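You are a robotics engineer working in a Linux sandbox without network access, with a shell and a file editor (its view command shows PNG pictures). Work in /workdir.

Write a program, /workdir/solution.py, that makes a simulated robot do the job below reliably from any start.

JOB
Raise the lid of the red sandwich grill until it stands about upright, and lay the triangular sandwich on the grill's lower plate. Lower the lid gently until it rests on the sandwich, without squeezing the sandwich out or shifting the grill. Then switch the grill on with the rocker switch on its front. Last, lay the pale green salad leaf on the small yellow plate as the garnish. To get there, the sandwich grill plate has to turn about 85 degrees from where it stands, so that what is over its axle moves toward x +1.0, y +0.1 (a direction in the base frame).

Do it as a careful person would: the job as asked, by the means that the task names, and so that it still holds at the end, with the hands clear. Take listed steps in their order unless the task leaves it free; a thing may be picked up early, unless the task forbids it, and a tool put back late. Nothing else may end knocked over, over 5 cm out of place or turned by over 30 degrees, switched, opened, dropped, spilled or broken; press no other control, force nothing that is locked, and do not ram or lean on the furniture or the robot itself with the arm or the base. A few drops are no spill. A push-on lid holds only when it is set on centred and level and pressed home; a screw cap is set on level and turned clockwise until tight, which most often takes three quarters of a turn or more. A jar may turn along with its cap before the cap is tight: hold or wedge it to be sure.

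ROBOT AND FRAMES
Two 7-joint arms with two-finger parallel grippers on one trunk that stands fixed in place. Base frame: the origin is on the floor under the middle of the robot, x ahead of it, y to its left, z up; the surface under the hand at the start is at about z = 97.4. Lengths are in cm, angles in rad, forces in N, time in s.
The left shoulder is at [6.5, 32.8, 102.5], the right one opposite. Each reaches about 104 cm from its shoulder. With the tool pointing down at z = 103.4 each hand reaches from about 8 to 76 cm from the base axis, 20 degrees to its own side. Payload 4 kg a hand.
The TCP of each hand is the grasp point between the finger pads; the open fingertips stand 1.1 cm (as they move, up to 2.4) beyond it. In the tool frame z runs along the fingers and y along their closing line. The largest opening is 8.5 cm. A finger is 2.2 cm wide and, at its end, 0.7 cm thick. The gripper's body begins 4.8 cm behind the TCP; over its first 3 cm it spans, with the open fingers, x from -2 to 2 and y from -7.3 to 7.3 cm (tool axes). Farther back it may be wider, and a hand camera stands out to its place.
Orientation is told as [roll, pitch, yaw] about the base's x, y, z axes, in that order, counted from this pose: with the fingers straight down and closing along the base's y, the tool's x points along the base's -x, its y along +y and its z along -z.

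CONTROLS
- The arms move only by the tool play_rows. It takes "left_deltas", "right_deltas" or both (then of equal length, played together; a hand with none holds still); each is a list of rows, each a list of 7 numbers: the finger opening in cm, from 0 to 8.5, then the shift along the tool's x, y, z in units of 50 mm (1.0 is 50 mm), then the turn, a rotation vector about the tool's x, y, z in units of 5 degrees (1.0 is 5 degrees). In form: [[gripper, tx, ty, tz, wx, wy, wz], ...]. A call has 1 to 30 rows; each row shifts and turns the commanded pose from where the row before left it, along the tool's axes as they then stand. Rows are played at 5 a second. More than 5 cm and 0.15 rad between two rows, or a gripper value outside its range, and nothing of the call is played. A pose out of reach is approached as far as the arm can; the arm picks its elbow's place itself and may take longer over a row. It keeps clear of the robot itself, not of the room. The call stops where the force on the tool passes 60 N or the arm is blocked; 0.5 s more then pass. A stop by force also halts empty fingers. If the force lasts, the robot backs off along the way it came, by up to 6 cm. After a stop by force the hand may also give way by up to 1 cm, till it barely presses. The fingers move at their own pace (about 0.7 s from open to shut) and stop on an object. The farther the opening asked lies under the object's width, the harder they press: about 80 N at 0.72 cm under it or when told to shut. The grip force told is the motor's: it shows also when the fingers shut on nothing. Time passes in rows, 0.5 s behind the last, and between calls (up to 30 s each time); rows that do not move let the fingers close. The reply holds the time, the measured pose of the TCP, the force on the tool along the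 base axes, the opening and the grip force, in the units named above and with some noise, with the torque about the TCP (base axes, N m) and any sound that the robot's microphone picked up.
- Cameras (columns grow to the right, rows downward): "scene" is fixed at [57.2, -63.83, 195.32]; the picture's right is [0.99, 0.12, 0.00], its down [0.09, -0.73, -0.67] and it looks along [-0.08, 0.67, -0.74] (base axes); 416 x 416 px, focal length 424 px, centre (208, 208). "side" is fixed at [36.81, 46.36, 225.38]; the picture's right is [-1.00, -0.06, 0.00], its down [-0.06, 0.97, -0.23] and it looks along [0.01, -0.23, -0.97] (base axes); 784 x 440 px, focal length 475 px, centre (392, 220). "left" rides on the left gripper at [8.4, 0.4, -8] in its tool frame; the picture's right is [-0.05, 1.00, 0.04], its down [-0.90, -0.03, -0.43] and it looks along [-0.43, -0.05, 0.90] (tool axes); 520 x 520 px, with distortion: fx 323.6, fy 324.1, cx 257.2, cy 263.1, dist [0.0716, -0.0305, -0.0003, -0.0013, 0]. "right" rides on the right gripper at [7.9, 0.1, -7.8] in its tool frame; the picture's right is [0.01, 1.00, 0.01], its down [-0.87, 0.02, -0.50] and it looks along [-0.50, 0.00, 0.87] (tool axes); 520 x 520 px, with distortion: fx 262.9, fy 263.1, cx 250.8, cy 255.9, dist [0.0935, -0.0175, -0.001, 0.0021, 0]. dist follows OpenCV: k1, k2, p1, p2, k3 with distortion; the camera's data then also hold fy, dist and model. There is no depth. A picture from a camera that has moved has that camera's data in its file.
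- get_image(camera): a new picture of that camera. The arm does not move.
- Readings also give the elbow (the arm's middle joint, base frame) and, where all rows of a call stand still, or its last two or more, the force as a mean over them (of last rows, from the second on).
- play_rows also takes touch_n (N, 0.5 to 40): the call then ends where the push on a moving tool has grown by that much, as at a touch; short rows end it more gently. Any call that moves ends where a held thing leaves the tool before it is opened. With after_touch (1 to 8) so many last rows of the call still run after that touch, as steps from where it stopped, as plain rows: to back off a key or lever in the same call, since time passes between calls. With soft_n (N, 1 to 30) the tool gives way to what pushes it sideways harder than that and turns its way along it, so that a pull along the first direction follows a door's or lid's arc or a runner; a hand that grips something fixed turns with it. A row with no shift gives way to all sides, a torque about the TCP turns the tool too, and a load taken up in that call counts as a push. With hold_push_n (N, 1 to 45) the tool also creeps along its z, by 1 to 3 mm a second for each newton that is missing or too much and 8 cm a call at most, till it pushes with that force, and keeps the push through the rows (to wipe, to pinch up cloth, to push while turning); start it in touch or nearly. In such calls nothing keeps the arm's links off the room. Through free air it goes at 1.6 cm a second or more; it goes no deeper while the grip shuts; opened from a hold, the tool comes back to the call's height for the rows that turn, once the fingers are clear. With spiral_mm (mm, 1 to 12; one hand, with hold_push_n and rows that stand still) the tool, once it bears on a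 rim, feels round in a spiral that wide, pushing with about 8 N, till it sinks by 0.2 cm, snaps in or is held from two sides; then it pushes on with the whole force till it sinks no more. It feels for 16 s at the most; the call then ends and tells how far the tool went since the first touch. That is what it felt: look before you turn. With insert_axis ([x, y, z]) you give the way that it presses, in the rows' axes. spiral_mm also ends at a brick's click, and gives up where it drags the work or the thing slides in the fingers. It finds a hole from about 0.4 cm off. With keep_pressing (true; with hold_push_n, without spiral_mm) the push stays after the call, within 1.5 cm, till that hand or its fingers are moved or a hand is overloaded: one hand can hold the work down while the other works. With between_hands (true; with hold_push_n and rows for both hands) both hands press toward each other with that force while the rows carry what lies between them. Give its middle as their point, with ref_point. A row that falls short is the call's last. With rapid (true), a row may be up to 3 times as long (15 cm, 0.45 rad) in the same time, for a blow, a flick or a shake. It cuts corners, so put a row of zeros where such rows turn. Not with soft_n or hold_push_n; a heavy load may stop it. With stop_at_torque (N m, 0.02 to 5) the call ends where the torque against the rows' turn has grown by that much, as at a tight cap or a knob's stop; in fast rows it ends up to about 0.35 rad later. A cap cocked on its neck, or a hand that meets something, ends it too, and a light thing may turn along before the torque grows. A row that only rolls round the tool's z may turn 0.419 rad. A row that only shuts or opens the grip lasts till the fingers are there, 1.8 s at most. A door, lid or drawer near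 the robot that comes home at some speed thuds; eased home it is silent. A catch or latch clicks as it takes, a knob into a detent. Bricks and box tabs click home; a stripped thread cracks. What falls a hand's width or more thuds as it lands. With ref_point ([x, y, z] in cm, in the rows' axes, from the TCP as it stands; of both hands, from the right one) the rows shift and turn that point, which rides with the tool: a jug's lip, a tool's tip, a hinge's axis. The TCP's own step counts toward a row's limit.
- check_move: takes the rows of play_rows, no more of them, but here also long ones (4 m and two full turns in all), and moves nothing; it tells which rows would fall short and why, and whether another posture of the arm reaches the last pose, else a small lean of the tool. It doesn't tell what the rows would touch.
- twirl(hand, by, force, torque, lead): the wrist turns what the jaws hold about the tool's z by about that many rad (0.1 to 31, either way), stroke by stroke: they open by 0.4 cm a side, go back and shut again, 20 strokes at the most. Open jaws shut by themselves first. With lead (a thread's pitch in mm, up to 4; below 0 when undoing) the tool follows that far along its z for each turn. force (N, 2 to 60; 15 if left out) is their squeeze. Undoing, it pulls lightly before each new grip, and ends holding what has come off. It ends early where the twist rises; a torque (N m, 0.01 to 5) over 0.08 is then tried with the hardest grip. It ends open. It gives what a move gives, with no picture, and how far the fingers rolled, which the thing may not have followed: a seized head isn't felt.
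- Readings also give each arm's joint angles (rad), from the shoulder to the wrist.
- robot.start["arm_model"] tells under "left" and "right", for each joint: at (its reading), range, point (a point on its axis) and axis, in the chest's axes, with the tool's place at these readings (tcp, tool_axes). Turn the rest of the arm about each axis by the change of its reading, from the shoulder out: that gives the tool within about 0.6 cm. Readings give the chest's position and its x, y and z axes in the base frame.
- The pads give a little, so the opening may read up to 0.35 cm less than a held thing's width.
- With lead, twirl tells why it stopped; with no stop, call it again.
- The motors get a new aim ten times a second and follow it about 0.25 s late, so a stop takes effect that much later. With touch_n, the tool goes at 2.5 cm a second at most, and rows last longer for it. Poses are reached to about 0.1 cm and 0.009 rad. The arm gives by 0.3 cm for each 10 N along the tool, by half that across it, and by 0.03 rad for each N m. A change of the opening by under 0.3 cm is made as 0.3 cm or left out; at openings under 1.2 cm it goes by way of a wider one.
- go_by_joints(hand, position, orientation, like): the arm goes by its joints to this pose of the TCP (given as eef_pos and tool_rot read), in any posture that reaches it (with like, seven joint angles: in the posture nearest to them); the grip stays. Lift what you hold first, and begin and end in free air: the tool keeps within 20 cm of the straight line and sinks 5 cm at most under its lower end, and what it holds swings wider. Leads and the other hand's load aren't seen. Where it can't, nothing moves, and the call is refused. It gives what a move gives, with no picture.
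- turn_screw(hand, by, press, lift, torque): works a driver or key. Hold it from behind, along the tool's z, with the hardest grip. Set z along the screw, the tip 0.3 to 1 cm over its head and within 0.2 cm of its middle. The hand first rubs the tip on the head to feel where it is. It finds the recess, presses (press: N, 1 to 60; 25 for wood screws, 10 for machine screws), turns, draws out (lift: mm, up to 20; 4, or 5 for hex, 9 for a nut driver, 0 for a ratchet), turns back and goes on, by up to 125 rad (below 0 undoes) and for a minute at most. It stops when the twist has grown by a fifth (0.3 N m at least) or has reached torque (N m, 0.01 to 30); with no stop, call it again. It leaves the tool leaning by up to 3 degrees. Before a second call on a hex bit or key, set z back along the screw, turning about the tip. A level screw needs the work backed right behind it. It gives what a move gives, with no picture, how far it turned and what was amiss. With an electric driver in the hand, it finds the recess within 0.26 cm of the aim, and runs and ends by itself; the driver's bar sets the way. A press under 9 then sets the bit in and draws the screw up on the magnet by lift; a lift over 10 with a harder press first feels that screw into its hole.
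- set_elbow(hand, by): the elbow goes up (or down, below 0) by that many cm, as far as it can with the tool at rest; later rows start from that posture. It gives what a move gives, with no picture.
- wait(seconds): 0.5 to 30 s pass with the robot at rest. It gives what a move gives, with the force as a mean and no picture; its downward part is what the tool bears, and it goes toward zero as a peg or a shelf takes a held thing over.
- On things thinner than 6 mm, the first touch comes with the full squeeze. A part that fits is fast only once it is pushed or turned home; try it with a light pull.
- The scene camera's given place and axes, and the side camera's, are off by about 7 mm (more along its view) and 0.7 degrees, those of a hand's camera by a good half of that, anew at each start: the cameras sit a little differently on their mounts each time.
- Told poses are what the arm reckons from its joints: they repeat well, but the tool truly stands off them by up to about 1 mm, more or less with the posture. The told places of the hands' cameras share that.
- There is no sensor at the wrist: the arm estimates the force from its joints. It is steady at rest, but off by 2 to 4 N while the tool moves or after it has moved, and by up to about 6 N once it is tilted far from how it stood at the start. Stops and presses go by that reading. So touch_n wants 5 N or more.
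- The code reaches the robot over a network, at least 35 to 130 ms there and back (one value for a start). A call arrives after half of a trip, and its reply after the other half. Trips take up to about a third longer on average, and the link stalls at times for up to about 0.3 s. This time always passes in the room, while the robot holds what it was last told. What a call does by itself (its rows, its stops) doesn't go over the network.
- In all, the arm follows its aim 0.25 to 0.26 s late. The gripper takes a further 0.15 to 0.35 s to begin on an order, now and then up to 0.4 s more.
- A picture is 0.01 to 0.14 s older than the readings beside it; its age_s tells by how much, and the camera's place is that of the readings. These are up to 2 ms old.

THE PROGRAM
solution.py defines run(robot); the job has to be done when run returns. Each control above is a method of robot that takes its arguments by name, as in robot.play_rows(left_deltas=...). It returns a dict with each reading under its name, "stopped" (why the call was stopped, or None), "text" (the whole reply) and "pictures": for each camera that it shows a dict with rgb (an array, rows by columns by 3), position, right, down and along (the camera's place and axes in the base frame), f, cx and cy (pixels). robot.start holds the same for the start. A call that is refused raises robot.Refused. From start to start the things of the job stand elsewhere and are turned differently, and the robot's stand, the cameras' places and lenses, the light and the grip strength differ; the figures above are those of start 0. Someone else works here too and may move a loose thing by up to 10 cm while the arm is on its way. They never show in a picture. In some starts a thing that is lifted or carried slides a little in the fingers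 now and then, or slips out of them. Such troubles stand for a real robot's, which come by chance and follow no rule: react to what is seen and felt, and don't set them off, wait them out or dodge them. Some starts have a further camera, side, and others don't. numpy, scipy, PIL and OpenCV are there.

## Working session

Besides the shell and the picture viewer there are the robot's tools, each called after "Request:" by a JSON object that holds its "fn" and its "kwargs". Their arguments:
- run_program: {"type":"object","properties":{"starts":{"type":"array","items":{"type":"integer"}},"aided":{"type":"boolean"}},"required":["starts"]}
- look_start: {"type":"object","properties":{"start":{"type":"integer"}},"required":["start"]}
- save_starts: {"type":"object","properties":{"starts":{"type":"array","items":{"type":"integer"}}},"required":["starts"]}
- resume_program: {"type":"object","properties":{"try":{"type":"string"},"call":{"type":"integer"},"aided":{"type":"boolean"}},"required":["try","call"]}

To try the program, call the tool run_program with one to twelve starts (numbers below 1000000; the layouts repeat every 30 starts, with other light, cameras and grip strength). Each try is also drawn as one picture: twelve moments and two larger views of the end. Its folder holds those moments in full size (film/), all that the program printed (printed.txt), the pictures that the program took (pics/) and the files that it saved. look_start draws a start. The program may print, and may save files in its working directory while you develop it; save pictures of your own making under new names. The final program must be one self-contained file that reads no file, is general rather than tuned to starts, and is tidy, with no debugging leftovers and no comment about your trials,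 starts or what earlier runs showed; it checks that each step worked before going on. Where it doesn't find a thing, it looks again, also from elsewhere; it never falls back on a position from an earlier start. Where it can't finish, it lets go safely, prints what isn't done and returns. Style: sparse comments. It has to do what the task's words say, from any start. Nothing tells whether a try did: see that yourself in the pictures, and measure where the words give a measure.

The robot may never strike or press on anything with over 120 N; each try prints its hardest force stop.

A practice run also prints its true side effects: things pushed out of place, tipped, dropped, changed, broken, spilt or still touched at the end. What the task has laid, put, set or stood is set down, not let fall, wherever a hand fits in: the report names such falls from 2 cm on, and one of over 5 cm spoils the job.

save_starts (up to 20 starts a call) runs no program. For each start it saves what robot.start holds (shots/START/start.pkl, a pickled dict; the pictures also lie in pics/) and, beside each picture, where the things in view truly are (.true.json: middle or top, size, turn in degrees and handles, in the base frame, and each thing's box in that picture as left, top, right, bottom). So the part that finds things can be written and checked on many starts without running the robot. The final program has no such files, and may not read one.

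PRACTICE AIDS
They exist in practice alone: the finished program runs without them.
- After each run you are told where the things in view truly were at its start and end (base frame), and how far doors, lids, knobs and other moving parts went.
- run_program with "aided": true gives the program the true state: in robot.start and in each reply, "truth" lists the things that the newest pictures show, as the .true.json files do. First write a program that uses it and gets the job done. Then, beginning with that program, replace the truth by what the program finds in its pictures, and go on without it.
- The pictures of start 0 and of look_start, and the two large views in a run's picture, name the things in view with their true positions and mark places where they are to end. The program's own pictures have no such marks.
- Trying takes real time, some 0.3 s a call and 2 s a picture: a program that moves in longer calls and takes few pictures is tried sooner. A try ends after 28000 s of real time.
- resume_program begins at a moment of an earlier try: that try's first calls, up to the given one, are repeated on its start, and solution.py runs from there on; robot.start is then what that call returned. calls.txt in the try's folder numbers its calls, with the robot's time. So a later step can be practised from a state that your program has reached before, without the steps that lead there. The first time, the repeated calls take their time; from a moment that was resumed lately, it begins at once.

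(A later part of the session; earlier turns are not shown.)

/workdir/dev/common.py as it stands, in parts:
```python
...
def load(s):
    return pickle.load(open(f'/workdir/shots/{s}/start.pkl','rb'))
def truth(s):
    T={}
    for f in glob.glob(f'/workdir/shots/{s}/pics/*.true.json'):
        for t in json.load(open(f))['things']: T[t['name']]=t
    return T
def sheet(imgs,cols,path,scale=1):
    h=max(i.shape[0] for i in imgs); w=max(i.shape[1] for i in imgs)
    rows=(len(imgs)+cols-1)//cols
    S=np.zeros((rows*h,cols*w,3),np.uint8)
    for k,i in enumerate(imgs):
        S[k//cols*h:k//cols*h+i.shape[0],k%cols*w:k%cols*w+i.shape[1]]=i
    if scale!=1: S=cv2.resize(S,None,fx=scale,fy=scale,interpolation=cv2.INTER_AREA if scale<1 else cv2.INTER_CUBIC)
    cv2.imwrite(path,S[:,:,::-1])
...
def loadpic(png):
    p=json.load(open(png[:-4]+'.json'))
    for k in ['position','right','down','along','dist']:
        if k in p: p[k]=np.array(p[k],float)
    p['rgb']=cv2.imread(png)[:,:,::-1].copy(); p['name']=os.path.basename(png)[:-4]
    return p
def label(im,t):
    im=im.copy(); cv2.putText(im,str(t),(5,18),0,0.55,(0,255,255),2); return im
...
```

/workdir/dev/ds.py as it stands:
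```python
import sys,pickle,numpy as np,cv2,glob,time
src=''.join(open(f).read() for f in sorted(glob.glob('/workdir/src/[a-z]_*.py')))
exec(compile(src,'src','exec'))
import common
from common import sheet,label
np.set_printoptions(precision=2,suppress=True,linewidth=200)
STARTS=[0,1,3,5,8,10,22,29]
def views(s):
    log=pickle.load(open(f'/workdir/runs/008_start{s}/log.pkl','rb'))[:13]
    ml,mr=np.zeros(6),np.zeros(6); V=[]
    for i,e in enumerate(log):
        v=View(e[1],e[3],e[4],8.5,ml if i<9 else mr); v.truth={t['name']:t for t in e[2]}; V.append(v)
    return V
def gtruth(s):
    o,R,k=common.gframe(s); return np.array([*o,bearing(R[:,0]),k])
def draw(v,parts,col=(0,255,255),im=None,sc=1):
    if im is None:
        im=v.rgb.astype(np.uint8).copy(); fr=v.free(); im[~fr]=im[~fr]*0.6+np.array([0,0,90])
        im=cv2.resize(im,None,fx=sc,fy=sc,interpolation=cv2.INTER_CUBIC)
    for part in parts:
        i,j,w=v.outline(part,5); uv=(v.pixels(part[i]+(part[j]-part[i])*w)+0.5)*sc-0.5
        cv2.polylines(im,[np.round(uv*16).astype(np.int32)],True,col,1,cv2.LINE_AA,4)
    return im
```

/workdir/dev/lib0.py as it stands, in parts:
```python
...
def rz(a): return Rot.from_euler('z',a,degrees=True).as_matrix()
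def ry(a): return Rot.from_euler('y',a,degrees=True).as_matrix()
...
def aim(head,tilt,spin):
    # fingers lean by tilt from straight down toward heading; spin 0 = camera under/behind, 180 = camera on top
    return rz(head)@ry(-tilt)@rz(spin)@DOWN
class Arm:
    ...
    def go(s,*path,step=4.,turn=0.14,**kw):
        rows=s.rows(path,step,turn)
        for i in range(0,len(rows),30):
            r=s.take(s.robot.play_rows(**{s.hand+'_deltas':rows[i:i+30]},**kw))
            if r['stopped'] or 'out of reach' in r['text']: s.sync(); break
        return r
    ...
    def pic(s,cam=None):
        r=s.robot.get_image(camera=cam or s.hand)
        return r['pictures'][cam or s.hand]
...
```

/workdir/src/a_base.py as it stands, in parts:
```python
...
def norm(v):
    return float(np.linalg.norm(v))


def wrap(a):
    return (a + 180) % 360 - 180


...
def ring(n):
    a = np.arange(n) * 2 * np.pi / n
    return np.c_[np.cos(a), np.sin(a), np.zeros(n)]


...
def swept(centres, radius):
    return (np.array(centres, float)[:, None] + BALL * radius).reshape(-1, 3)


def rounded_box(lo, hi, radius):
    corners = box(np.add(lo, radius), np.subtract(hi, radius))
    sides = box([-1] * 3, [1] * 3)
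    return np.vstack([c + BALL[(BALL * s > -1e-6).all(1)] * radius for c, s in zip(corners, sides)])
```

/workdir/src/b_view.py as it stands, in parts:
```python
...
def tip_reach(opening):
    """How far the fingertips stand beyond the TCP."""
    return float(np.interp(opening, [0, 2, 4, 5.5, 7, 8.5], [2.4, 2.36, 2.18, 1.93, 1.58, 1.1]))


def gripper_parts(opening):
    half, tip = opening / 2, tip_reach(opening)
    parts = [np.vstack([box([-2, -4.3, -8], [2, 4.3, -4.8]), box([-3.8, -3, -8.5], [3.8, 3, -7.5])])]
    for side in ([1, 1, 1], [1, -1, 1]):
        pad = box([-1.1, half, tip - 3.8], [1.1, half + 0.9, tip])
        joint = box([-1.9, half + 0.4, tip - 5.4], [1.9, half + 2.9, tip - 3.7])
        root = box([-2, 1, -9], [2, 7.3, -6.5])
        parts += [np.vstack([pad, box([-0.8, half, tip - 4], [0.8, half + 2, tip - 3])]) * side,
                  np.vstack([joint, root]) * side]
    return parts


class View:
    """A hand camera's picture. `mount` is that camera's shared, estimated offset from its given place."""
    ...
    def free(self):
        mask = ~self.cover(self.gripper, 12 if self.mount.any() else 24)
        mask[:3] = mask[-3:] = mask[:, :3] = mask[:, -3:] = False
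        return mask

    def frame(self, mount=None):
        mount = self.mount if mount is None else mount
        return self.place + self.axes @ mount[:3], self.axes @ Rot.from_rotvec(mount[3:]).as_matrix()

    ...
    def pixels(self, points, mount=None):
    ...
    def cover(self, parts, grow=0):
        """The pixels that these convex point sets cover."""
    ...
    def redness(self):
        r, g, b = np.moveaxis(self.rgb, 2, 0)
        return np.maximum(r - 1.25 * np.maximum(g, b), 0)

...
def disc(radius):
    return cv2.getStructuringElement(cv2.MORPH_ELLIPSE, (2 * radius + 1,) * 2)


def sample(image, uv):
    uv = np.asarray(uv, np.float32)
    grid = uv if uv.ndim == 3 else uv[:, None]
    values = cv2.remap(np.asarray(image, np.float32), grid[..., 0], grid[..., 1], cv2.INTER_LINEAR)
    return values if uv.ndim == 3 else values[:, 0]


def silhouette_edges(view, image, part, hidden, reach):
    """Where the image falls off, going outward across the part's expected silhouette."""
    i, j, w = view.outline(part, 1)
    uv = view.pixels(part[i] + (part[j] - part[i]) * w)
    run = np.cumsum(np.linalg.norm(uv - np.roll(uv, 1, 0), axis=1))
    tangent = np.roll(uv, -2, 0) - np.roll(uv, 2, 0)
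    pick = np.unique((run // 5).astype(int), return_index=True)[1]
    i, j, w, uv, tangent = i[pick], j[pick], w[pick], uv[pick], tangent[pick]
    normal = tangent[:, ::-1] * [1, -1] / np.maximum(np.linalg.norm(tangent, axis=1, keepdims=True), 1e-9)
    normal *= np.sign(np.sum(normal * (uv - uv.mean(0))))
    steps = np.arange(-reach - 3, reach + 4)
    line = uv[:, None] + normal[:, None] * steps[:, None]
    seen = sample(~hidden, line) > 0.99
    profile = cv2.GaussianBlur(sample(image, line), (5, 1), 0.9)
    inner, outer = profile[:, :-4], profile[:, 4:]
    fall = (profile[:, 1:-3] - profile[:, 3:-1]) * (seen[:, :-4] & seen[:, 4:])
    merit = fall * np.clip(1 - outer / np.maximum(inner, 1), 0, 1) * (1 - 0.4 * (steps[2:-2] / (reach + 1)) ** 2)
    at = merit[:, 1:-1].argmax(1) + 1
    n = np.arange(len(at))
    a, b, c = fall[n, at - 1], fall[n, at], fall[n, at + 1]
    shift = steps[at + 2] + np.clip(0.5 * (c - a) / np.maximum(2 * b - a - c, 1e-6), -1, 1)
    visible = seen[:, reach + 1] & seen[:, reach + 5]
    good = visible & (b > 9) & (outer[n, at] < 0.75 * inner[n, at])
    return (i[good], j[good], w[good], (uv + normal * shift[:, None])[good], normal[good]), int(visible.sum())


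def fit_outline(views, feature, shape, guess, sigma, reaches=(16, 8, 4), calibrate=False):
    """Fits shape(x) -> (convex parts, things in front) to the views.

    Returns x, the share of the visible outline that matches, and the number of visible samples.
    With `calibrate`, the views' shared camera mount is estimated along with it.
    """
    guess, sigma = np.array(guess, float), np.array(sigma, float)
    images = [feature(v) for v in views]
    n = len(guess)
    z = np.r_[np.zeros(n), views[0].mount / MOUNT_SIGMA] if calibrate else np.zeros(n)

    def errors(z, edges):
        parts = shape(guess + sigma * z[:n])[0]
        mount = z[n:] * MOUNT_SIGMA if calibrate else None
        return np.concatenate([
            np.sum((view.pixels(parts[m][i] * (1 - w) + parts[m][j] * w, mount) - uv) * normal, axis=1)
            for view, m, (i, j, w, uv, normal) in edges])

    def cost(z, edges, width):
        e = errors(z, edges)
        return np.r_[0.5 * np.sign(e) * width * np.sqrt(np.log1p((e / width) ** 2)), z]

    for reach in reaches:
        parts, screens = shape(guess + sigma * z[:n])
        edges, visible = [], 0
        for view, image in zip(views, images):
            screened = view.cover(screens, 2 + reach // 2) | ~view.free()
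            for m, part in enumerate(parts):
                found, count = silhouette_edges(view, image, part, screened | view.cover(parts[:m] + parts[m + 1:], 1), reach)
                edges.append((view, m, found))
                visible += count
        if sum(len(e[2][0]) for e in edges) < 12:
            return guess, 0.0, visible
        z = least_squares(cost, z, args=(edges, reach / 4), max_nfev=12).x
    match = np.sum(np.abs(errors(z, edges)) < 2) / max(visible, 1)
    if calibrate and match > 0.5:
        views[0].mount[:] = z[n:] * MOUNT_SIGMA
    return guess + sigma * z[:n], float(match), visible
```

```bash
cd /workdir/src; python3 - <<'E'
s=open('b_view.py').read()
s=s.replace("[np.vstack([box([-2, -4.3, -8], [2, 4.3, -4.8]), box([-3.8, -3, -8.5], [3.8, 3, -7.5])])]","[np.vstack([box([-2, -3, -8], [2, 3, -6.3]), box([-3.8, -3, -9], [3.8, 3, -7.5])])]")
open('b_view.py','w').write(s)
E
cat > c_things.py <<'E'
# ---------------------------------------------------------------- the things

def placed(pose, points):
    """Model points at a pose (x, y, z of the foot, yaw, size)."""
    return pose[:3] + np.asarray(points, float) @ rz(pose[3]).T * pose[4]


def local(pose, points):
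    return (np.asarray(points, float) - pose[:3]) @ rz(pose[3]) / pose[4]


def prism(plan, lo, hi):
    return np.vstack([plan + UP * lo, plan + UP * hi])


# The grill's own frame: origin under its middle, x toward the hinge. Its pose ends with the lid's angle.
HINGE = np.array([12.55, 0, 7.6])
BAR = np.array([-19.58, 0, 9.1])
BAR_WIDTH = 2.3
HOT_PLATE = np.array([-2.5, 0, 6.3])
ROCKER = np.array([-14.5, -11.75, 3.0])
LID_STOP = 100
LID = rounded_box([-13.95, -16, 7.95], [10.27, 16, 12.82], 2.1)
BODY = rounded_box([-14.05, -16.05, 0.97], [11, 16.05, 5.15], np.array([1.72, 1.72, 2.07]))
HANDLE_LINE = BAR + [[5.5, -11.2, 0], [1.2, -11.2, 0], [0, -9.8, 0], [0, 9.8, 0], [1.2, 11.2, 0], [5.5, 11.2, 0]]
HANDLE = [swept(HANDLE_LINE[i:i + 2], 1.25) for i in range(5)]


def with_lid(points, angle):
    return HINGE + (np.asarray(points, float) - HINGE) @ ry(angle).T


def grill_shape(pose):
    return ([placed(pose, with_lid(LID, pose[5])), placed(pose, BODY)],
            [placed(pose, with_lid(part, pose[5])) for part in HANDLE])


def red_blob(view):
    """The largest patch of saturated red, as a mask."""
    r, g, b = np.moveaxis(cv2.GaussianBlur(view.rgb, (0, 0), 1.5), 2, 0)
    red = (r > 55) & (r > 1.9 * np.maximum(g, b)) & (np.abs(g - b) < 0.27 * r) & view.free()
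    red = cv2.morphologyEx(red.astype(np.uint8), cv2.MORPH_OPEN, disc(3))
    count, labels = cv2.connectedComponents(cv2.morphologyEx(red, cv2.MORPH_CLOSE, disc(4)))
    weight = np.bincount(labels.ravel(), view.redness().ravel() ** 2, count)
    weight[0] = 0
    blob = labels == weight.argmax()
    return blob if weight.any() and blob.sum() > 2500 else None


def rough_grill(views):
    """A first pose for the shut grill, from the red patches in views from different places."""
    seen = [(v, b) for v, b in ((v, red_blob(v)) for v in views) if b is not None]
    if len(seen) < 2:
        return None
    rays = [v.rays(np.argwhere(b).mean(0)[::-1])[0] for v, b in seen]
    across = [np.eye(3) - np.outer(d, d) for d in rays]
    middle = np.linalg.lstsq(sum(across), sum(a @ v.place for a, (v, _) in zip(across, seen)), rcond=None)[0]
    gains = [((b * 2.0 - 1) * v.free())[::4, ::4] for v, b in seen]
    block = box(LID.min(0) + 0.6, LID.max(0) - 0.6)

    def loss(pose):
        total = 0
        for (view, _), gain in zip(seen, gains):
            hull = cv2.convexHull(np.round(view.pixels(placed(pose, block)) * 4).astype(np.int32))
            total -= np.sum(gain * cv2.fillConvexPoly(np.zeros(gain.shape, np.uint8), hull, 255, cv2.LINE_AA, 4))
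        return total

    first = np.r_[middle + [2, 0, -11], 0, 0.95]
    simplex = np.vstack([first, first + np.diag([3, 3, 3, 10, 0.08])])
    return np.r_[minimize(loss, first, method='Nelder-Mead', options={'initial_simplex': simplex, 'maxfev': 350}).x, 0]


class Kind:
    """A loose thing: its convex model, the picture feature it stands out in, and the turns to try."""

    def __init__(self, name, points, feature, level, turns):
        self.name, self.points, self.feature, self.level, self.turns = name, points, feature, level, turns


def leaf_points():
    y = np.array([-5.85, -3.5, -1, 1.5, 3.5, 5, 6.7])
    half = np.array([1.33, 1.93, 2.35, 2.38, 1.97, 1.41, 0.05])
    z = np.interp(y, [-6, 0, 6], [0.55, 1.6, 0.6])
    return np.vstack([np.c_[half, y, z], np.c_[-half, y, z], [[0, -4, 0.3], [0, 3, 0.3]]])


def sandwich_points():
    corners = [(-6.95, -3.27, 0.63), (6.95, -3.27, 0.63), (0, 2.03, 1.9)]
    return prism(np.vstack([[x, y, 0] + ring(24) * r for x, y, r in corners]), 0.15, 4.55)


SANDWICH = Kind('sandwich', sandwich_points(), View.brightness, 3.2, range(0, 360, 12))
LEAF = Kind('leaf', leaf_points(), View.brightness, 1.1, range(0, 360, 12))
PLATE = Kind('plate', prism(ring(72) * 9.2, 1.5, 1.7), View.yellowness, 1.7, [0])
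CELL = 0.35


def candidates(view, kind, centre, span, size, hidden):
    """Likely poses of a thing on the level surface round `centre`, best first."""
    axis = np.arange(-span, span + CELL, CELL)
    grid = np.stack(np.meshgrid(axis, axis, [kind.level * size], indexing='ij'), -1)[:, :, 0] + centre
    uv = view.pixels(grid.reshape(-1, 3)).reshape(len(axis), len(axis), 2)
    valid = sample(view.free() & ~hidden, uv) > 0.99
    top = sample(cv2.GaussianBlur(kind.feature(view), (0, 0), 1), uv) * valid
    width = np.ptp(kind.points[:, :2], axis=0).min() * size
    ground = cv2.morphologyEx(np.where(valid, top, 255).astype(np.float32), cv2.MORPH_OPEN,
                              np.ones((int(1.5 * width / CELL) | 1,) * 2, np.uint8))
    signed = (np.clip((top - ground - 35) / 20, -1, 1) * valid).astype(np.float32)
    half = int(np.linalg.norm(kind.points[:, :2], axis=1).max() * size / CELL) + 8
    scores = []
    for turn in kind.turns:
        plan = (kind.points @ rz(turn).T * size)[:, 1::-1] / CELL + half
        body = cv2.fillConvexPoly(np.zeros((2 * half + 1,) * 2, np.uint8), cv2.convexHull(np.round(plan).astype(np.int32)), 1)
        inside, rim = cv2.erode(body, disc(1)), cv2.dilate(body, disc(6)) - cv2.dilate(body, disc(1))
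        kernel = (inside / inside.sum() - rim / rim.sum()).astype(np.float32) / 2
        scores.append(cv2.filter2D(signed, -1, kernel, borderType=cv2.BORDER_CONSTANT))
    best, turns = np.max(scores, 0), np.argmax(scores, 0)
    for _ in range(4):
        i, j = np.unravel_index(best.argmax(), best.shape)
        if best[i, j] < 0.35:
            return
        yield np.r_[grid[i, j, :2], centre[2], kind.turns[turns[i, j]], size]
        cv2.circle(best, (int(j), int(i)), int(width / CELL), -1, -1)


def spot(view, kind, centre, span, size, screens=(), masked=()):
    """The thing's pose in one view and how much of its outline matched, or None."""
    def shape(pose):
        return [placed(pose, kind.points)], screens

    fits = []
    for guess in candidates(view, kind, centre, span, size, view.cover([*screens, *masked], 3)):
        for flip in (0, 180) if kind is LEAF else (0,):
            pose, match, visible = fit_outline([view], kind.feature, shape, guess + [0, 0, 0, flip, 0],
                                               [1.5, 1.5, 0.01, 12, 0.05], (12, 6, 4))
            if match > 0.7 and visible > 0.5 and abs(pose[4] / size - 1) < 0.13:
                fits.append((pose, match * visible))
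    return max(fits, key=lambda fit: fit[1], default=None)


E
python3 - <<'E'
s=open('b_view.py').read()
s=s.replace("normal[good]), int(visible.sum())","normal[good]), visible")
s=s.replace("edges, visible = [], 0","edges, visible = [], []").replace("found, count = sil","found, seen = sil").replace("visible += count","visible.extend(seen)")
s=s.replace("return guess, 0.0, visible","return guess, 0.0, 0.0")
s=s.replace("""    match = np.sum(np.abs(errors(z, edges)) < 2) / max(visible, 1)""","""    match = np.sum(1 / (1 + (errors(z, edges) / 2.5) ** 4)) / max(sum(visible), 1)""")
s=s.replace("float(match), visible","float(match), float(np.mean(visible))").replace("the share of the visible outline that matches, and the number of visible samples","the share of the visible outline that matches, and the share that is visible")
open('b_view.py','w').write(s)
E
cd ../dev; cat > f1.py <<'E'
from ds import *
for s in STARTS:
    V=views(s); x=gtruth(s); t=time.time()
    g=rough_grill(V[:2]); e0=(g[:5]-x)*[1,1,1,1,100]
    g,m,n=fit_outline(V[:2],View.redness,grill_shape,g,[3,3,3,8,.08,.01],(20,10,5),True); e1=(g[:5]-x)*[1,1,1,1,100]
    g,m,n=fit_outline(V[:5],View.redness,grill_shape,g,[3,3,3,8,.08,.01],(12,6,3),True)
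    _,m2,n2=fit_outline(V[10:12],View.redness,grill_shape,g,[.1,.1,.1,.1,.002,.01],(12,6,3),True)
    print(s,e0,e1,(g[:5]-x)*[1,1,1,1,100],round(m,2),round(m2,2),round(time.time()-t,1))
    P,H=grill_shape(g)
    for kind,name,size in ((SANDWICH,'sandwich',14.9),(LEAF,'endive leaf',12.5),(PLATE,'used plate',18.4)):
        out=[]; t=time.time()
        for i,v in enumerate(V):
            r=spot(v,kind,placed(g,[-25,0,0]),60,g[4],P+H)
            T=v.truth.get(name) or common.truth(s)[name]
            tp=np.r_[T['centre'][:2],x[2],T['yaw'],max(T['size'])/size]
            uv=v.pixels(placed(tp,kind.points)); vis=sample(v.free(),uv).mean()
            if r is None:
                if vis>0.6: out.append(f'{i}:MISS({vis:.1f})')
            else:
                d=norm(r[0][:2]-tp[:2]); out.append(f'{i}:{"BAD" if d>1 else ""}{d:.2f}/{0 if kind is PLATE else wrap(r[0][3]-tp[3]):.0f}/{100*(r[0][4]-tp[4]):.0f}/q{r[1]:.2f}')
        print('  ',name[:8],' '.join(out),round((time.time()-t)/13,2))
E
python3 f1.py
```

```text
0 [ 2.81  0.53 -3.11 -0.08  6.32] [ 1.41  0.07 -1.32 -0.12  3.42] [-0.12 -0.    0.07 -0.1  -0.42] 0.96 0.93 1.0
   sandwich 5:0.13/0/-1/q1.00 6:0.05/0/-1/q1.00 7:0.08/0/-1/q1.00 8:0.08/0/-1/q0.99 0.48
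   endive l 0:0.19/-0/0/q1.00 2:0.19/-1/-0/q0.99 3:0.07/-1/-0/q0.98 4:0.06/-0/0/q1.00 9:0.25/-1/0/q1.00 10:0.18/-1/-0/q1.00 11:0.28/-1/-0/q1.00 12:0.05/-1/-1/q0.99 0.71
   used pla 9:0.11/0/-1/q1.00 10:0.30/0/-1/q0.63 0.05
1 [-1.36 -0.2  -0.42  0.22  1.36] [ 0.12  0.05 -0.15  0.28  0.35] [ 0.02  0.01 -0.06  0.2   0.17] 0.98 1.0 1.0
   sandwich 1:0.67/135/-1/q0.49 4:0.07/0/0/q1.00 5:0.03/0/-0/q1.00 6:0.06/0/0/q0.99 7:0.04/0/0/q1.00 8:0.07/0/0/q1.00 10:0.29/0/-0/q0.90 12:0.26/0/0/q0.95 0.48
   endive l 0:0.15/-0/0/q0.62 1:0.21/-0/0/q0.57 2:0.13/-0/1/q0.65 3:0.13/0/1/q0.97 4:0.18/0/1/q0.99 6:0.16/-0/1/q0.95 7:0.17/-0/0/q0.96 8:0.24/-0/1/q0.97 9:0.23/1/-1/q0.68 10:0.20/0/-1/q1.00 11:0.13/0/-0/q0.98 12:0.16/0/-0/q0.86 0.66
   used pla 9:0.26/0/-0/q0.89 0.05
3 [-0.05 -0.59 -1.27 -0.57  1.57] [ 0.42 -0.21 -0.53 -0.11 -0.03] [ 0.04 -0.12 -0.04 -0.33 -0.17] 0.98 0.91 1.0
   sandwich 0:MISS(0.7) 4:0.05/0/-1/q1.00 6:0.03/0/-1/q0.91 7:0.08/0/-1/q0.99 8:0.13/0/-1/q0.91 9:MISS(0.6) 10:0.14/1/-1/q1.00 11:0.21/0/-1/q0.74 12:0.11/1/-1/q1.00 0.49
   endive l 0:0.12/1/-1/q1.00 2:0.14/0/-1/q0.79 3:MISS(0.7) 4:0.33/0/-1/q1.00 6:0.33/0/-1/q0.98 7:0.38/1/-1/q0.99 8:0.33/1/-1/q0.99 9:0.17/0/-1/q1.00 10:0.22/1/-1/q0.94 11:0.20/0/-1/q1.00 12:0.35/1/-1/q0.99 0.67
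   used pla 8:0.02/0/-2/q0.57 9:0.20/0/-1/q1.00 0.06
5 [-1.46  0.6   0.33  0.51 -1.7 ] [-0.63  0.29  0.98  0.24 -3.11] [ 0.06 -0.04 -0.    0.29 -0.11] 0.95 0.78 1.0
   sandwich 5:0.14/-0/0/q1.00 6:0.07/-0/0/q0.99 7:0.12/-0/-0/q1.00 8:0.06/-0/-0/q1.00 0.49
   endive l 0:0.29/1/0/q0.71 2:0.34/0/1/q1.00 3:0.22/0/0/q0.98 4:0.25/0/0/q0.99 9:0.24/1/0/q1.00 10:0.21/1/-0/q1.00 11:0.31/1/-0/q1.00 12:0.08/0/-0/q1.00 0.7
   used pla 9:0.26/0/-0/q1.00 0.06
8 [ 0.26  0.09 -2.32  0.44  3.54] [ 0.91 -0.13 -1.1  -0.19  0.04] [ 0.17 -0.06 -0.2  -0.34 -0.59] 0.95 0.84 1.1
   sandwich 1:0.52/-1/-1/q1.00 4:0.31/-0/-1/q0.71 5:0.18/-1/-1/q1.00 6:0.09/-0/-2/q1.00 7:0.29/-0/-1/q1.00 8:0.33/-1/-1/q0.99 10:0.50/-1/-0/q0.85 0.5
   endive l 0:0.08/178/-4/q0.77 1:0.10/-1/-2/q0.68 2:0.11/-0/-1/q1.00 3:0.08/-0/-2/q0.96 4:0.22/-1/-2/q0.99 8:MISS(1.0) 9:0.14/-1/-0/q1.00 10:0.19/-1/-1/q1.00 11:0.18/-1/-1/q1.00 12:0.22/-1/-1/q1.00 0.69
   used pla 1:0.34/0/-1/q0.76 2:0.38/0/-1/q0.52 9:0.21/0/-0/q0.92 10:0.28/0/-0/q0.52 0.08
10 [ 0.98 -0.06 -1.47 -0.4   2.45] [ 1.04 -0.14 -1.18  0.1   2.83] [ 0.01  0.2   0.15 -0.03  0.08] 0.96 0.95 0.9
   sandwich 1:0.23/-0/0/q1.00 2:MISS(0.7) 5:0.07/0/0/q1.00 6:0.19/-0/0/q1.00 7:0.02/-0/0/q0.99 8:0.21/-0/0/q1.00 10:MISS(0.7) 0.54
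   endive l 0:0.31/0/1/q1.00 2:0.30/-0/0/q1.00 3:0.19/-0/-1/q1.00 4:0.19/0/0/q1.00 9:0.22/-1/0/q0.98 10:0.22/-1/-0/q1.00 11:0.28/-1/-0/q1.00 12:0.07/-0/-0/q1.00 0.72
   used pla 4:0.08/0/0/q0.52 9:0.24/0/-0/q0.90 0.06
22 [ 1.97 -0.89 -5.45  1.46 10.96] [ 1.53 -0.12 -2.17  0.11  3.72] [ 0.03  0.05 -0.01 -0.16 -0.36] 0.96 0.86 1.0
   sandwich 4:MISS(0.8) 5:0.05/0/-0/q1.00 6:0.06/0/-1/q0.99 7:0.02/0/-1/q1.00 8:0.06/0/-1/q1.00 0.51
   endive l 0:MISS(1.0) 1:0.35/-0/-0/q0.75 2:BAD1.24/-178/-5/q0.41 3:0.48/0/-2/q0.55 4:0.23/-0/-0/q1.00 5:0.39/-0/-1/q0.99 6:BAD49.15/114/-6/q0.79 8:MISS(0.7) 10:0.22/-1/-0/q0.72 11:0.23/3/6/q0.72 12:0.08/-1/0/q0.96 0.73
   used pla 9:0.17/0/0/q1.00 0.06
29 [ 1.21 -0.29 -0.78 -0.62  0.91] [ 0.81 -0.24 -0.76 -0.05  1.6 ] [ 0.05 -0.05  0.03 -0.11  0.37] 0.97 0.98 1.0
   sandwich 1:0.11/-0/1/q0.81 4:0.08/-0/0/q0.60 5:0.07/-0/1/q1.00 6:0.09/-0/1/q0.99 7:0.11/-0/1/q1.00 8:0.13/-0/1/q1.00 10:MISS(0.8) 0.5
   endive l 0:0.22/-0/1/q0.84 2:0.16/0/1/q0.99 3:0.23/0/1/q0.97 4:0.20/-0/1/q1.00 5:0.60/1/-2/q0.52 9:0.21/-0/1/q0.90 10:0.26/-0/-0/q1.00 11:0.38/0/-1/q1.00 12:0.30/-0/-0/q0.99 0.72
   used pla 9:0.08/0/0/q1.00 0.07
```

```bash
cd /workdir; paste -sd' ' runs/006_start0/calls.txt | sed 's/play_rows/pr/g; s/get_image/IMG/g; s/ s / /g'; cut -c1-150 runs/006_start0/printed.txt | tail -42
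```

```text
1 1.0 pr 2 5.4 go_by_joints 3 5.5 IMG 4 6.8 pr 5 8.2 pr 6 9.6 pr 7 11.2 pr 8 12.9 pr 9 14.5 pr 10 16.1 pr 11 17.7 pr 12 19.3 pr 13 21.0 pr 14 22.6 pr 15 24.4 pr 16 29.1 pr 17 32.6 pr 18 32.7 IMG 19 33.9 pr 20 34.1 IMG 21 35.9 pr 22 36.0 IMG 23 37.2 pr 24 38.6 pr 25 38.7 IMG 26 39.7 pr 27 40.7 pr 28 42.0 pr 29 43.0 pr 30 44.4 pr 31 49.6 pr 32 49.7 IMG 33 51.1 pr 34 52.4 pr 35 53.8 pr 36 53.9 IMG 37 57.2 pr 38 57.3 IMG 39 61.1 pr 40 61.2 IMG 41 62.8 pr 42 65.1 pr 43 66.7 pr 44 68.4 pr 45 70.0 pr 46 71.6 pr 47 73.4 pr 48 75.0 pr 49 77.2 pr 50 78.8 pr 51 80.4 pr 52 82.0 pr 53 83.7 pr 54 85.3 pr 55 86.9 pr 56 88.5 pr 57 88.7 IMG 58 89.9 pr 59 92.2 pr 60 92.4 IMG 61 95.6 pr 62 95.7 IMG 63 101.0 pr 64 101.1 IMG 65 102.7 pr 66 102.8 IMG 67 106.2 pr 68 107.4 pr 69 115.3 go_by_joints 70 115.5 IMG 71 117.8 pr 72 117.9 IMG 73 119.9 pr 74 121.3 pr 75 122.6 pr 76 124.0 pr 77 125.4 pr 78 125.5 IMG 79 129.2 pr 80 130.4 pr 81 132.6 pr 82 132.7 IMG
put t51.1 [ 69.45  21.02 106.19] e [0.04 0.02 0.09] w 7.25 1.3 F [1.4 0.2 0.3] q [ 2.8  -0.63  2.41  1.16  0.23  1.08  0.43]  
([68.5, 19.9, 106.0], None, None, None, None)
([68.5, 19.9, 106.0], None, None, None, None)
([68.5, 19.9, 106.0], None, None, None, None)
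in t62.8 [ 91.67  22.99 136.48] e [ 0.04 -0.02  0.06] w 5.04 0.0 F [-1.4  6.5 -0.1] q [ 0.49  0.69  0.72  0.78 -0.2   0.36  1.32]  
 t65.1 [ 91.64  22.93 136.44] e [ 0.01 -0.08  0.02] w 2.32 22.2 F [-2.2  6.3 -2. ] q [ 0.49  0.69  0.72  0.78 -0.19  0.36  1.32]  
th 90 Fr -7.7 er 0.05 [ 0.   6.5 -7.7] 2.27 (89.8, [84.9, 22.4, 105.0], array([-0.03, -0.07,  0.09])) []
th 80 Fr -8.7 er -0.11 [ 2.8  6.  -8.3] 2.27 (79.4, [84.9, 22.4, 105.0], array([-0.06, -0.04, -0.2 ])) []
th 70 Fr -13.4 er -0.26 [  3.6   5.9 -12.8] 2.27 (69.7, [84.9, 22.4, 105.0], array([-0.03, -0.07, -0.2 ])) []
th 60 Fr -13.9 er -0.08 [  4.6   6.  -13. ] 2.27 (60.2, [84.9, 22.4, 105.0], array([-0.06, -0.02,  0.05])) []
th 45 Fr -7.8 er 0.30 [ 3.   4.  -7.5] 2.32 (45.9, [84.9, 22.4, 105.0], array([-0.04, -0.05,  0.54])) []
th 35 Fr 0.5 er 0.41 [-1.8  6.2 -0.8] 2.32 (35.6, [84.9, 22.4, 105.0], array([-0.04,  0.04,  0.63])) []
cage t77.2 [ 59.2   19.97 125.49] e [-0.14 -0.11  0.61] w 3.47 1.6 F [-3.4  3.4 -2.7] q [1.18 0.11 0.87 1.38 0.24 1.01 1.08]  
(34.5, [84.9, 22.4, 105.0], array([-0.12,  0.6 ,  0.8 ]))
th 30 Fr -1.1 er 0.07 [-1.1  2.7 -3.4] 3.47 (29.0, [84.9, 22.4, 105.0], array([-0.15,  0.62,  0.52])) []
th 28 Fr -0.4 er 0.06 [-1.4  1.9 -2.8] 3.47 (27.0, [84.9, 22.4, 105.0], array([-0.17,  0.62,  0.48])) []
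th 26 Fr 0.6 er 0.03 [-2.3  2.2 -2.6] 3.47 (25.1, [84.9, 22.4, 105.0], array([-0.19,  0.64,  0.52])) []
th 24 Fr 2.1 er 0.06 [-3.8  3.4 -2.2] 3.47 (23.0, [84.9, 22.4, 105.0], array([-0.14,  0.59,  0.56])) []
th 22 Fr 1.1 er 0.05 [-2.1  1.6 -1.7] 3.47 (20.9, [84.9, 22.4, 105.0], array([-0.22,  0.63,  0.61])) []
th 20 Fr 0.4 er 0.08 [-1.8  2.1 -2.8] 3.47 (18.9, [84.9, 22.4, 105.0], array([-0.14,  0.57,  0.66])) []
th 18 Fr 0.9 er 0.09 [-2.3  2.1 -2.9] 3.47 (16.8, [84.9, 22.4, 105.0], array([-0.19,  0.6 ,  0.74])) []
([68.5, 19.9, 106.0], None, None, None, None)
 t89.9 [ 54.71  19.52 116.8 ] e [-0.03 -0.15  0.21] w 5.99 0.9 F [-1.   3.  -1.4] q [1.24 0.04 0.81 1.66 0.39 0.89 0.88]  
(14.3, [84.9, 22.4, 105.0], array([-0.13,  1.89,  1.56])) ([68.5, 19.9, 105.9], None, None, None, None)
(12.4, [84.9, 22.4, 105.0], array([-0.31,  2.84, 10.16])) ([68.4, 19.9, 105.8], None, None, None, None)
sw t95.6 [ 52.78   7.5  101.2 ] e [ 0.05 -0.19  0.12] w 0.0 64.0 F [-1.2  4.2  0.4] q [ 1.23  0.35  0.41  2.08  1.43  0.62 -0.59]  
press t101.0 [ 56.49   7.97 101.24] e [0. 0. 0.] w 0.0 64.2 F [-3.1  2.7  0.9] q [ 1.14  0.38  0.42  2.01  1.43  0.54 -0.53] stopped in row 22 (left h
([58.9, 8.3, 100.4], None, None, None, -6.8) (12.4, [84.9, 22.4, 105.0], array([-11.79,  -9.06,  -8.3 ])) [-0.22 -0.08  0.16]
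canon t115.3 [ 41.99 -20.06 122.03] e [0. 0. 0.] w 8.51 0.0 F [ 1.2 -0.7  0.5] q [ 0.38  0.05  0.05  1.26 -0.01  1.65  0.01]  
down t119.9 [43.31  7.82 99.84] e [ 0.01  0.02 -0.01] w 7.03 0.0 F [-1.1  1.6  0. ] q [ 0.95  0.62  0.24  1.15 -0.14  1.38 -1.48]  
grip 5.00 t121.3 [43.32  7.81 99.87] e [0.02 0.01 0.02] w 5.01 0.1 F [-0.3  1.3 -0.9] q [ 0.95  0.61  0.24  1.16 -0.15  1.37 -1.48]  
([43.3, 7.8, 98.2], -133.0, 0, [4.7, 12.5, 1.7], None)
grip 4.70 t122.6 [43.32  7.81 99.87] e [0.02 0.01 0.02] w 4.73 0.1 F [ 0.1  1.  -0.4] q [ 0.95  0.61  0.24  1.16 -0.15  1.37 -1.47]  
([43.3, 7.8, 98.2], -133.0, 0, [4.7, 12.5, 1.7], None)
grip 4.40 t124.0 [ 43.37   7.82 100.12] e [0.07 0.02 0.27] w 4.51 4.6 F [1.1 1.3 3.9] q [ 0.95  0.61  0.24  1.16 -0.15  1.38 -1.47]  
([43.3, 7.9, 98.3], -134.0, 0, [4.7, 12.5, 1.7], None)
up t125.4 [ 43.37   7.74 104.9 ] e [ 0.07 -0.06  0.05] w 4.45 0.3 F [ 0.7  2.1 -1.4] q [ 0.94  0.59  0.24  1.03 -0.14  1.52 -1.48]  
([43.3, 7.8, 102.9], -134.0, 0, [4.7, 12.5, 1.7], None)
put t129.2 [ 47.87 -14.79 100.88] e [0. 0. 0.] w 4.45 0.1 F [-0.1  1.   1.8] q [ 0.63  0.39  0.33  1.51 -0.13  1.26 -1.03] stopped in row 14 (right ha
([47.8, -14.8, 99.0], -134.0, 2, [4.7, 12.5, 1.7], None)
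([47.8, -14.8, 98.9], -134.0, 2, [4.7, 12.5, 1.7], None)
                                                                                                                                                      
```

```bash
cd /workdir/dev; ls ../runs/003_start0/pics/*.png ../runs/006_start0/pics/*.png | xargs -n1 basename | paste -sd' '; cat > w1.py <<'E'
from ds import *
S,M=pickle.load(open('shape.pkl','rb'))
g=np.r_[gtruth(0),0]; ims=[]
for f in sorted(glob.glob('../runs/003_start0/pics/*t.png'))+sorted(glob.glob('../runs/006_start0/pics/*t.png')):
    p=common.loadpic(f); v=View(p,np.zeros(3),np.eye(3),8.5,M[0] if 'left' in f else M[1])
    c=placed(g,ROCKER); uv=v.pixels(c)[0]; d=norm(c-v.place)
    if d<32 and (uv>30).all() and (uv<490).all():
        rock=placed(g,ROCKER+box([-.4,-.8,-1.2],[.4,.8,1.2])@ry(7).T)
        im=cv2.resize(np.clip(v.rgb*1.5,0,255).astype(np.uint8),None,fx=5,fy=5,interpolation=cv2.INTER_CUBIC)
        im=draw(v,[rock],im=im,sc=5); im=cv2.getRectSubPix(im,(450,450),tuple(uv*5))
        ims.append(label(im,f[8:11]+' '+p['name']+str(local(g,v.place).round())))
sheet(ims,4,'../pics/s.png')
E
python3 w1.py
```

```text
000_left.png 000_right.png 000_scene.png 000_side.png 004_left.png 007_left.png 009_left.png 011_left.png 013_left.png 016_left.png 018_left.png 020_left.png 023_left.png 026_left.png 028_left.png 032_right.png 033_scene.png 000_left.png 000_right.png 000_scene.png 000_side.png 004_scene.png 023_left.png 025_left.png 027_left.png 031_left.png 040_left.png 044_left.png 047_left.png 049_left.png 071_left.png 075_left.png 077_left.png 080_left.png 082_left.png 088_right.png 090_right.png 097_right.png 102_right.png
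```

View /workdir/pics/s.png

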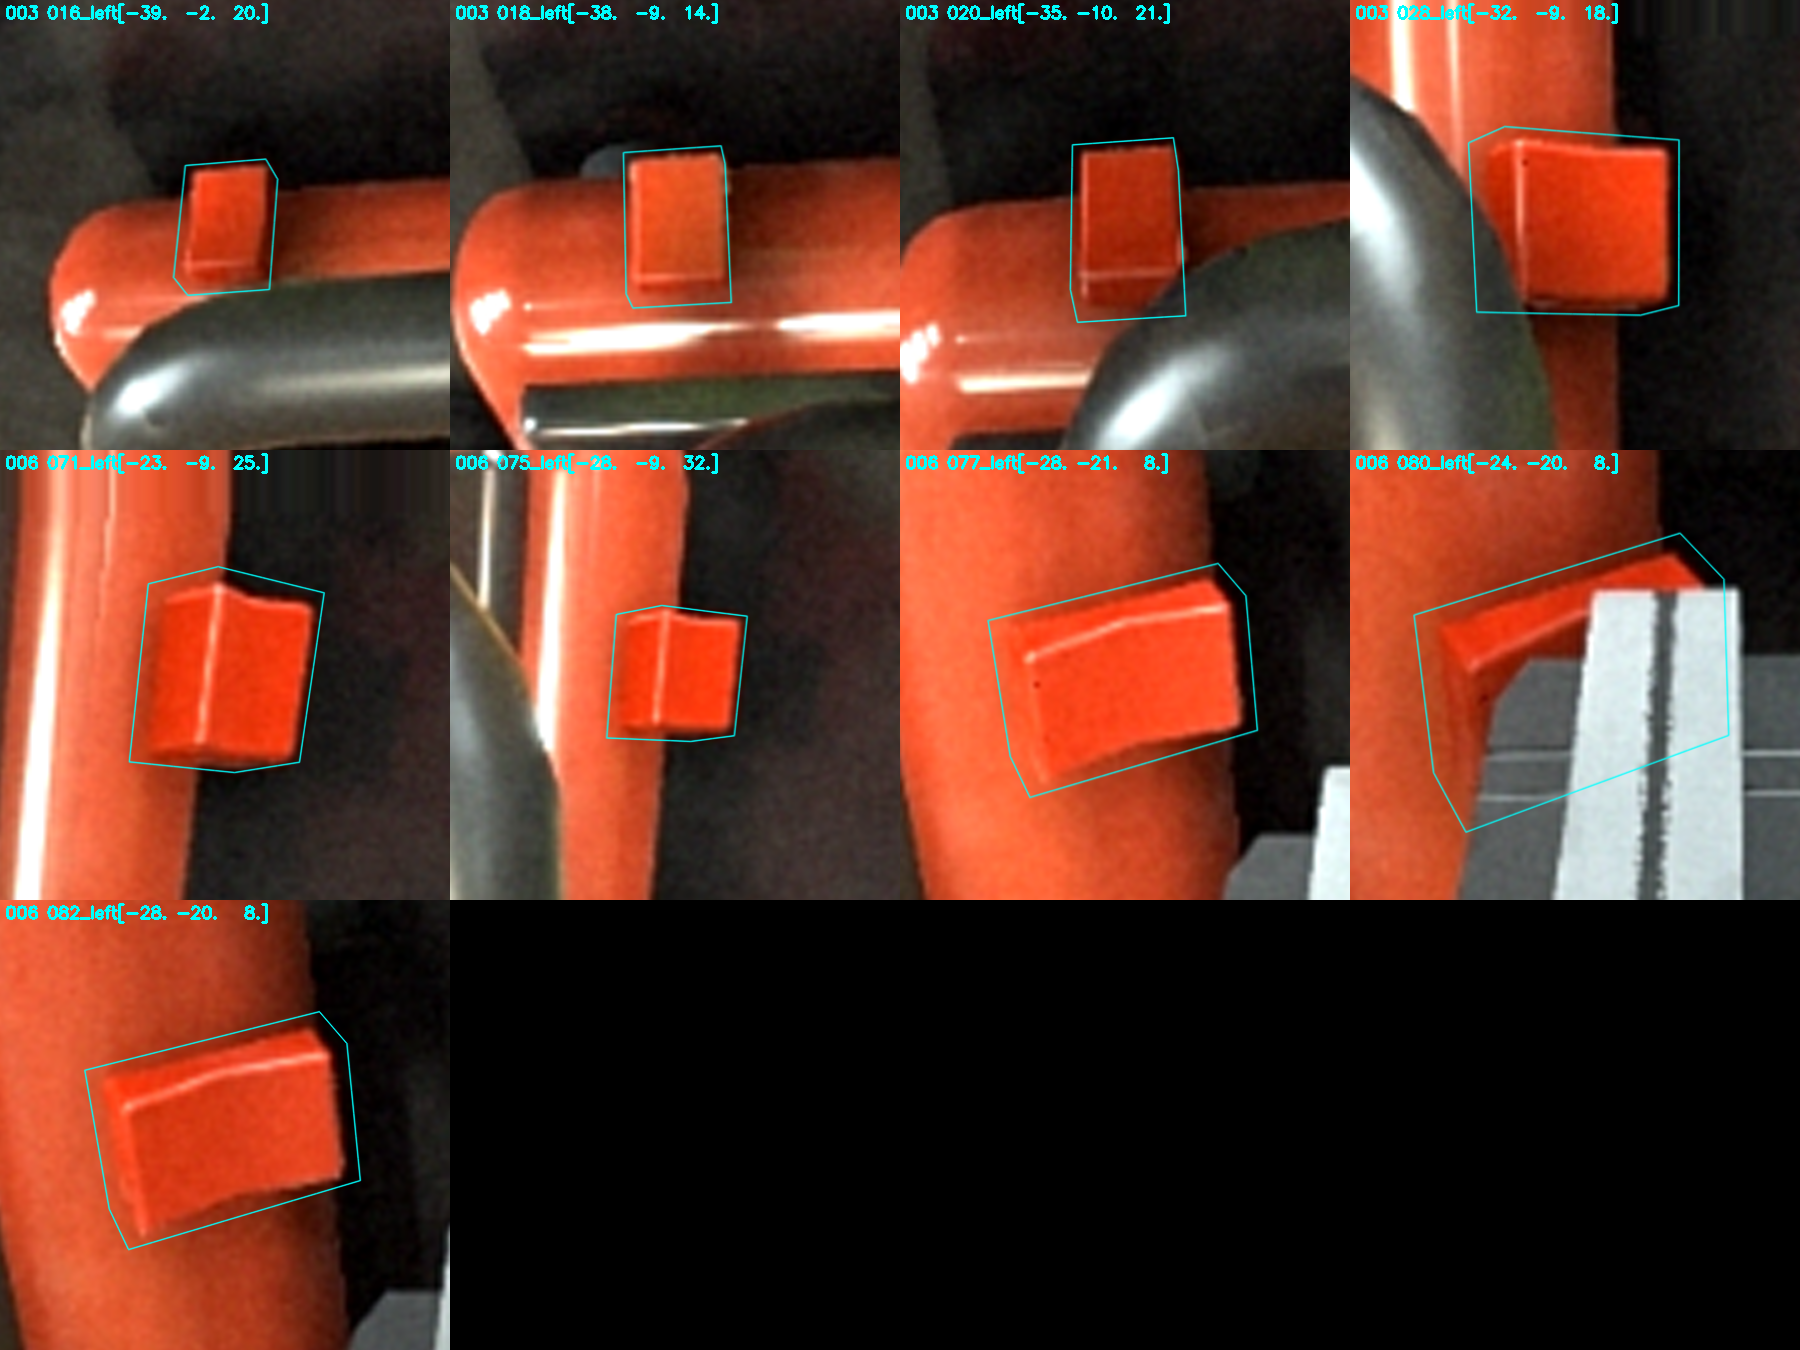

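```bash
cd /workdir/src; cat > d_room.py <<'E'
# ---------------------------------------------------------------- clearance

class Solid:
    """A convex obstacle, given by model points at a pose."""

    def __init__(self, pose, points, tilt=0):
        self.normals = BALL @ (rz(pose[3]) @ ry(tilt)).T
        self.offsets = (placed(pose, points) @ self.normals.T).max(0)

    def distance(self, points):
        return (points @ self.normals.T - self.offsets).max(1)


# What stands round the grill, in the grill's frame.
COUNTER_EDGE = -40
OVEN = box([-11.5, 29.8, 0], [22, 80, 26.8])
COOKER = prism(ring(16) * 13 + [-0.3, -40.6, 0], 0, 26.5)
NEIGHBOURS = [
    OVEN, COOKER,
    box([-14.7, 31.5, 2], [-11, 36.5, 23]),      # oven dials
    box([-16, 40, 20], [-11, 80, 26]),           # oven handle
    box([-3.5, -30, 14], [3, -24.4, 18.5]),      # cooker handle
    box([-14.8, -43, 3], [-12, -38, 8]),         # cooker dial
    box([-38, -70, 0], [-18, -43, 9.5]),         # cups
    box([-38, 50, 0], [-14, 75, 5.5]),           # bread
    box([-5.5, -90, 50], [25, 24, 120]),         # wall cupboard
    box([-10.5, -90, 57], [25, 24, 120]),        # its handles
    box([23, -90, 0], [40, 90, 120]),            # wall
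]


def grill_solids(pose):
    angle = pose[5]
    lid = [LID, box([-13.5, -14.5, 6.2], [12, 14.5, 9]), *HANDLE]
    return ([Solid(pose, BODY), Solid(pose, box([-13.4, -14.5, 5], [14, 14.5, 6.3]))]
            + [Solid(pose, with_lid(part, angle), angle) for part in lid])


def hand_balls(opening):
    """Balls (x, y, z, radius) that fill the hand and wrist in the tool frame; the first four are the fingertips."""
    half, tip = opening / 2, tip_reach(opening)
    balls = [(x, s * (half + 0.35), tip - 0.5, 0.5) for x in (-0.6, 0.6) for s in (-1, 1)]
    for s in (-1, 1):
        balls += [(0, s * (half + 0.4), tip - 2.4, 1.1), (0, s * (half + 1.7), tip - 4.6, 1.7),
                  (-0.8, s * (4.9 + half / 5), -6.6, 1.6), (0.8, s * (4.9 + half / 5), -6.6, 1.6),
                  (0, s * 4.3, -9.3, 2), (6.3, s * 3.6, -15.7, 2.3), (-4.6, s * 0.8, -8.7, 2.3)]
    balls += [(0, 0, -9.6, 3.9), (0, 0, -13, 4), (0, 0, -18, 4.4), (0, 0, -24, 4.8), (0, 0, -31, 6),
              (8.9, 0, -9.2, 2.9), (5.5, 0, -11.5, 1.6), (6.3, 0, -15.7, 2.3)]
    return np.array(balls)


def clearance(poses, opening, solids, floor, tips=True):
    """The least gap between the hand, at these poses, and the solids or the counter."""
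    balls = hand_balls(opening)
    points = np.array([p + balls[:, :3] @ R.T for p, R in poses])
    gaps = np.min([s.distance(points.reshape(-1, 3)) for s in solids], 0).reshape(len(poses), -1)
    gaps[:, 4:] = np.minimum(gaps[:, 4:], points[:, 4:, 2] - floor + 1)
    if not tips:
        gaps[:, balls[:, 2] > -1.5] = np.inf
    return float((gaps - balls[:, 3]).min())


E
cd ../dev; cat > c1.py <<'E'
from ds import *
def world(s):
    T=common.truth(s); g=gtruth(s)
    f=lambda n,L:np.r_[T[n]['centre'][:2],g[2],T[n]['yaw'],max(T[n]['size'])/L]
    return g,f('sandwich',14.9),f('endive leaf',12.5),f('used plate',18.4)
if __name__=='__main__':
  g,sw,lf,pl=world(10); G=np.r_[g,12]
  so=[Solid(g,b) for b in NEIGHBOURS]+grill_solids(G)
  tipc=box([-1.1,-.7,2.4],[1.1,.7,2.4])
  for spin in (0,45,90,135,180,225,270,315):
    print('spin',spin)
    for head in (0,15,30,45,60):
      out=[]
      for tilt in (30,35,40,45,50,55,60):
        R=aim(g[3]+head,tilt,spin); c=tipc@R.T; lead=c[(c@rz(g[3])[:,0]).argmax()]
        p=placed(g,ROCKER+[-.2,0,-.8])-lead
        out.append(clearance([(p,R)],0,so,g[2]+1,False))
      print('  ',head,np.array(out))
E
python3 c1.py
```

```text
spin 0
   0 [-2.8  -2.64 -1.88 -0.51 -1.18 -2.51 -3.84]
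   15 [-3.03 -2.21 -1.3  -0.36 -1.18 -2.51 -3.84]
   30 [-2.63 -1.63 -0.64  0.16 -1.18 -2.51 -3.84]
   45 [-2.08 -1.11 -0.15  0.16 -1.18 -2.51 -3.84]
   60 [-1.48 -0.58  0.43  0.16 -1.18 -2.51 -3.84]
spin 45
   0 [-2.44 -1.81 -0.95  0.04  0.68 -0.52 -1.73]
   15 [-2.3  -1.46 -0.48  0.51  0.68 -0.52 -1.73]
   30 [-1.81 -0.86  0.1   1.08  0.68  0.75 -0.38]
   45 [-2.48 -1.54 -0.59  0.42  1.3   0.75 -0.38]
   60 [-1.76 -0.77 -0.1   0.54  0.79  0.75 -0.38]
spin 90
   0 [-1.47 -1.   -0.51 -0.06  0.59  0.9  -0.03]
   15 [-2.54 -1.72 -0.77 -0.15  0.46  0.9  -0.03]
   30 [-2.03 -1.09 -0.53  0.1   0.8   0.9  -0.03]
   45 [-1.43 -0.84 -0.31  0.34  1.16  0.9  -0.03]
   60 [-1.05 -0.6   0.04  0.79  1.34  0.9  -0.03]
spin 135
   0 [-1.85 -0.83  0.2   0.98  1.29  0.84  0.23]
   15 [-1.26 -0.26  0.63  1.19  1.29  0.84  0.23]
   30 [-0.73  0.26  0.81  1.5   1.29  1.65  1.09]
   45 [-2.3  -1.45 -0.51  0.47  1.43  1.65  1.09]
   60 [-3.01 -2.36 -1.52 -0.51  0.51  1.49  1.09]
spin 180
   0 [-1.42 -1.02 -1.32 -1.62 -1.45 -1.01 -0.4 ]
   15 [-1.24 -1.3  -1.62 -1.82 -1.62 -1.05 -0.27]
   30 [-1.13 -1.33 -1.57 -1.6  -1.14 -0.4   0.24]
   45 [-1.15 -1.35 -1.39 -1.2  -0.63  0.11  0.24]
   60 [-1.21 -1.36 -1.21 -0.75 -0.12  0.67  0.24]
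spin 225
   0 [-1.97 -3.   -3.65 -2.73 -1.65 -0.61  0.23]
   15 [-3.17 -3.17 -2.31 -1.35 -0.31  0.7   0.23]
   30 [-2.87 -2.1  -1.25 -0.38  0.56  1.29  1.58]
   45 [-1.47 -0.83 -0.13  0.6   1.29  1.55  1.58]
   60 [-1.12 -0.59 -0.1   0.54  0.79  0.96  1.12]
spin 270
   0 [-1.47 -1.   -0.51 -0.51  0.59  0.9  -0.03]
   15 [-2.54 -1.72 -0.77 -0.15  0.46  0.9  -0.03]
   30 [-2.03 -1.09 -0.53  0.1   0.8   0.9  -0.03]
   45 [-1.43 -0.84 -0.31  0.34  1.16  0.9  -0.03]
   60 [-1.05 -0.6   0.04  0.79  1.34  0.9  -0.03]
spin 315
   0 [-1.85 -0.83  0.2   0.98  0.68 -0.52 -1.73]
   15 [-1.26 -0.26  0.63  1.19  0.68 -0.52 -1.73]
   30 [-0.73  0.26  0.81  1.5   0.68  0.29 -0.87]
   45 [-0.7  -0.16  0.42  1.04  1.44  0.29 -0.87]
   60 [-0.64  0.12  0.86  1.46  1.44  0.29 -0.87]
```

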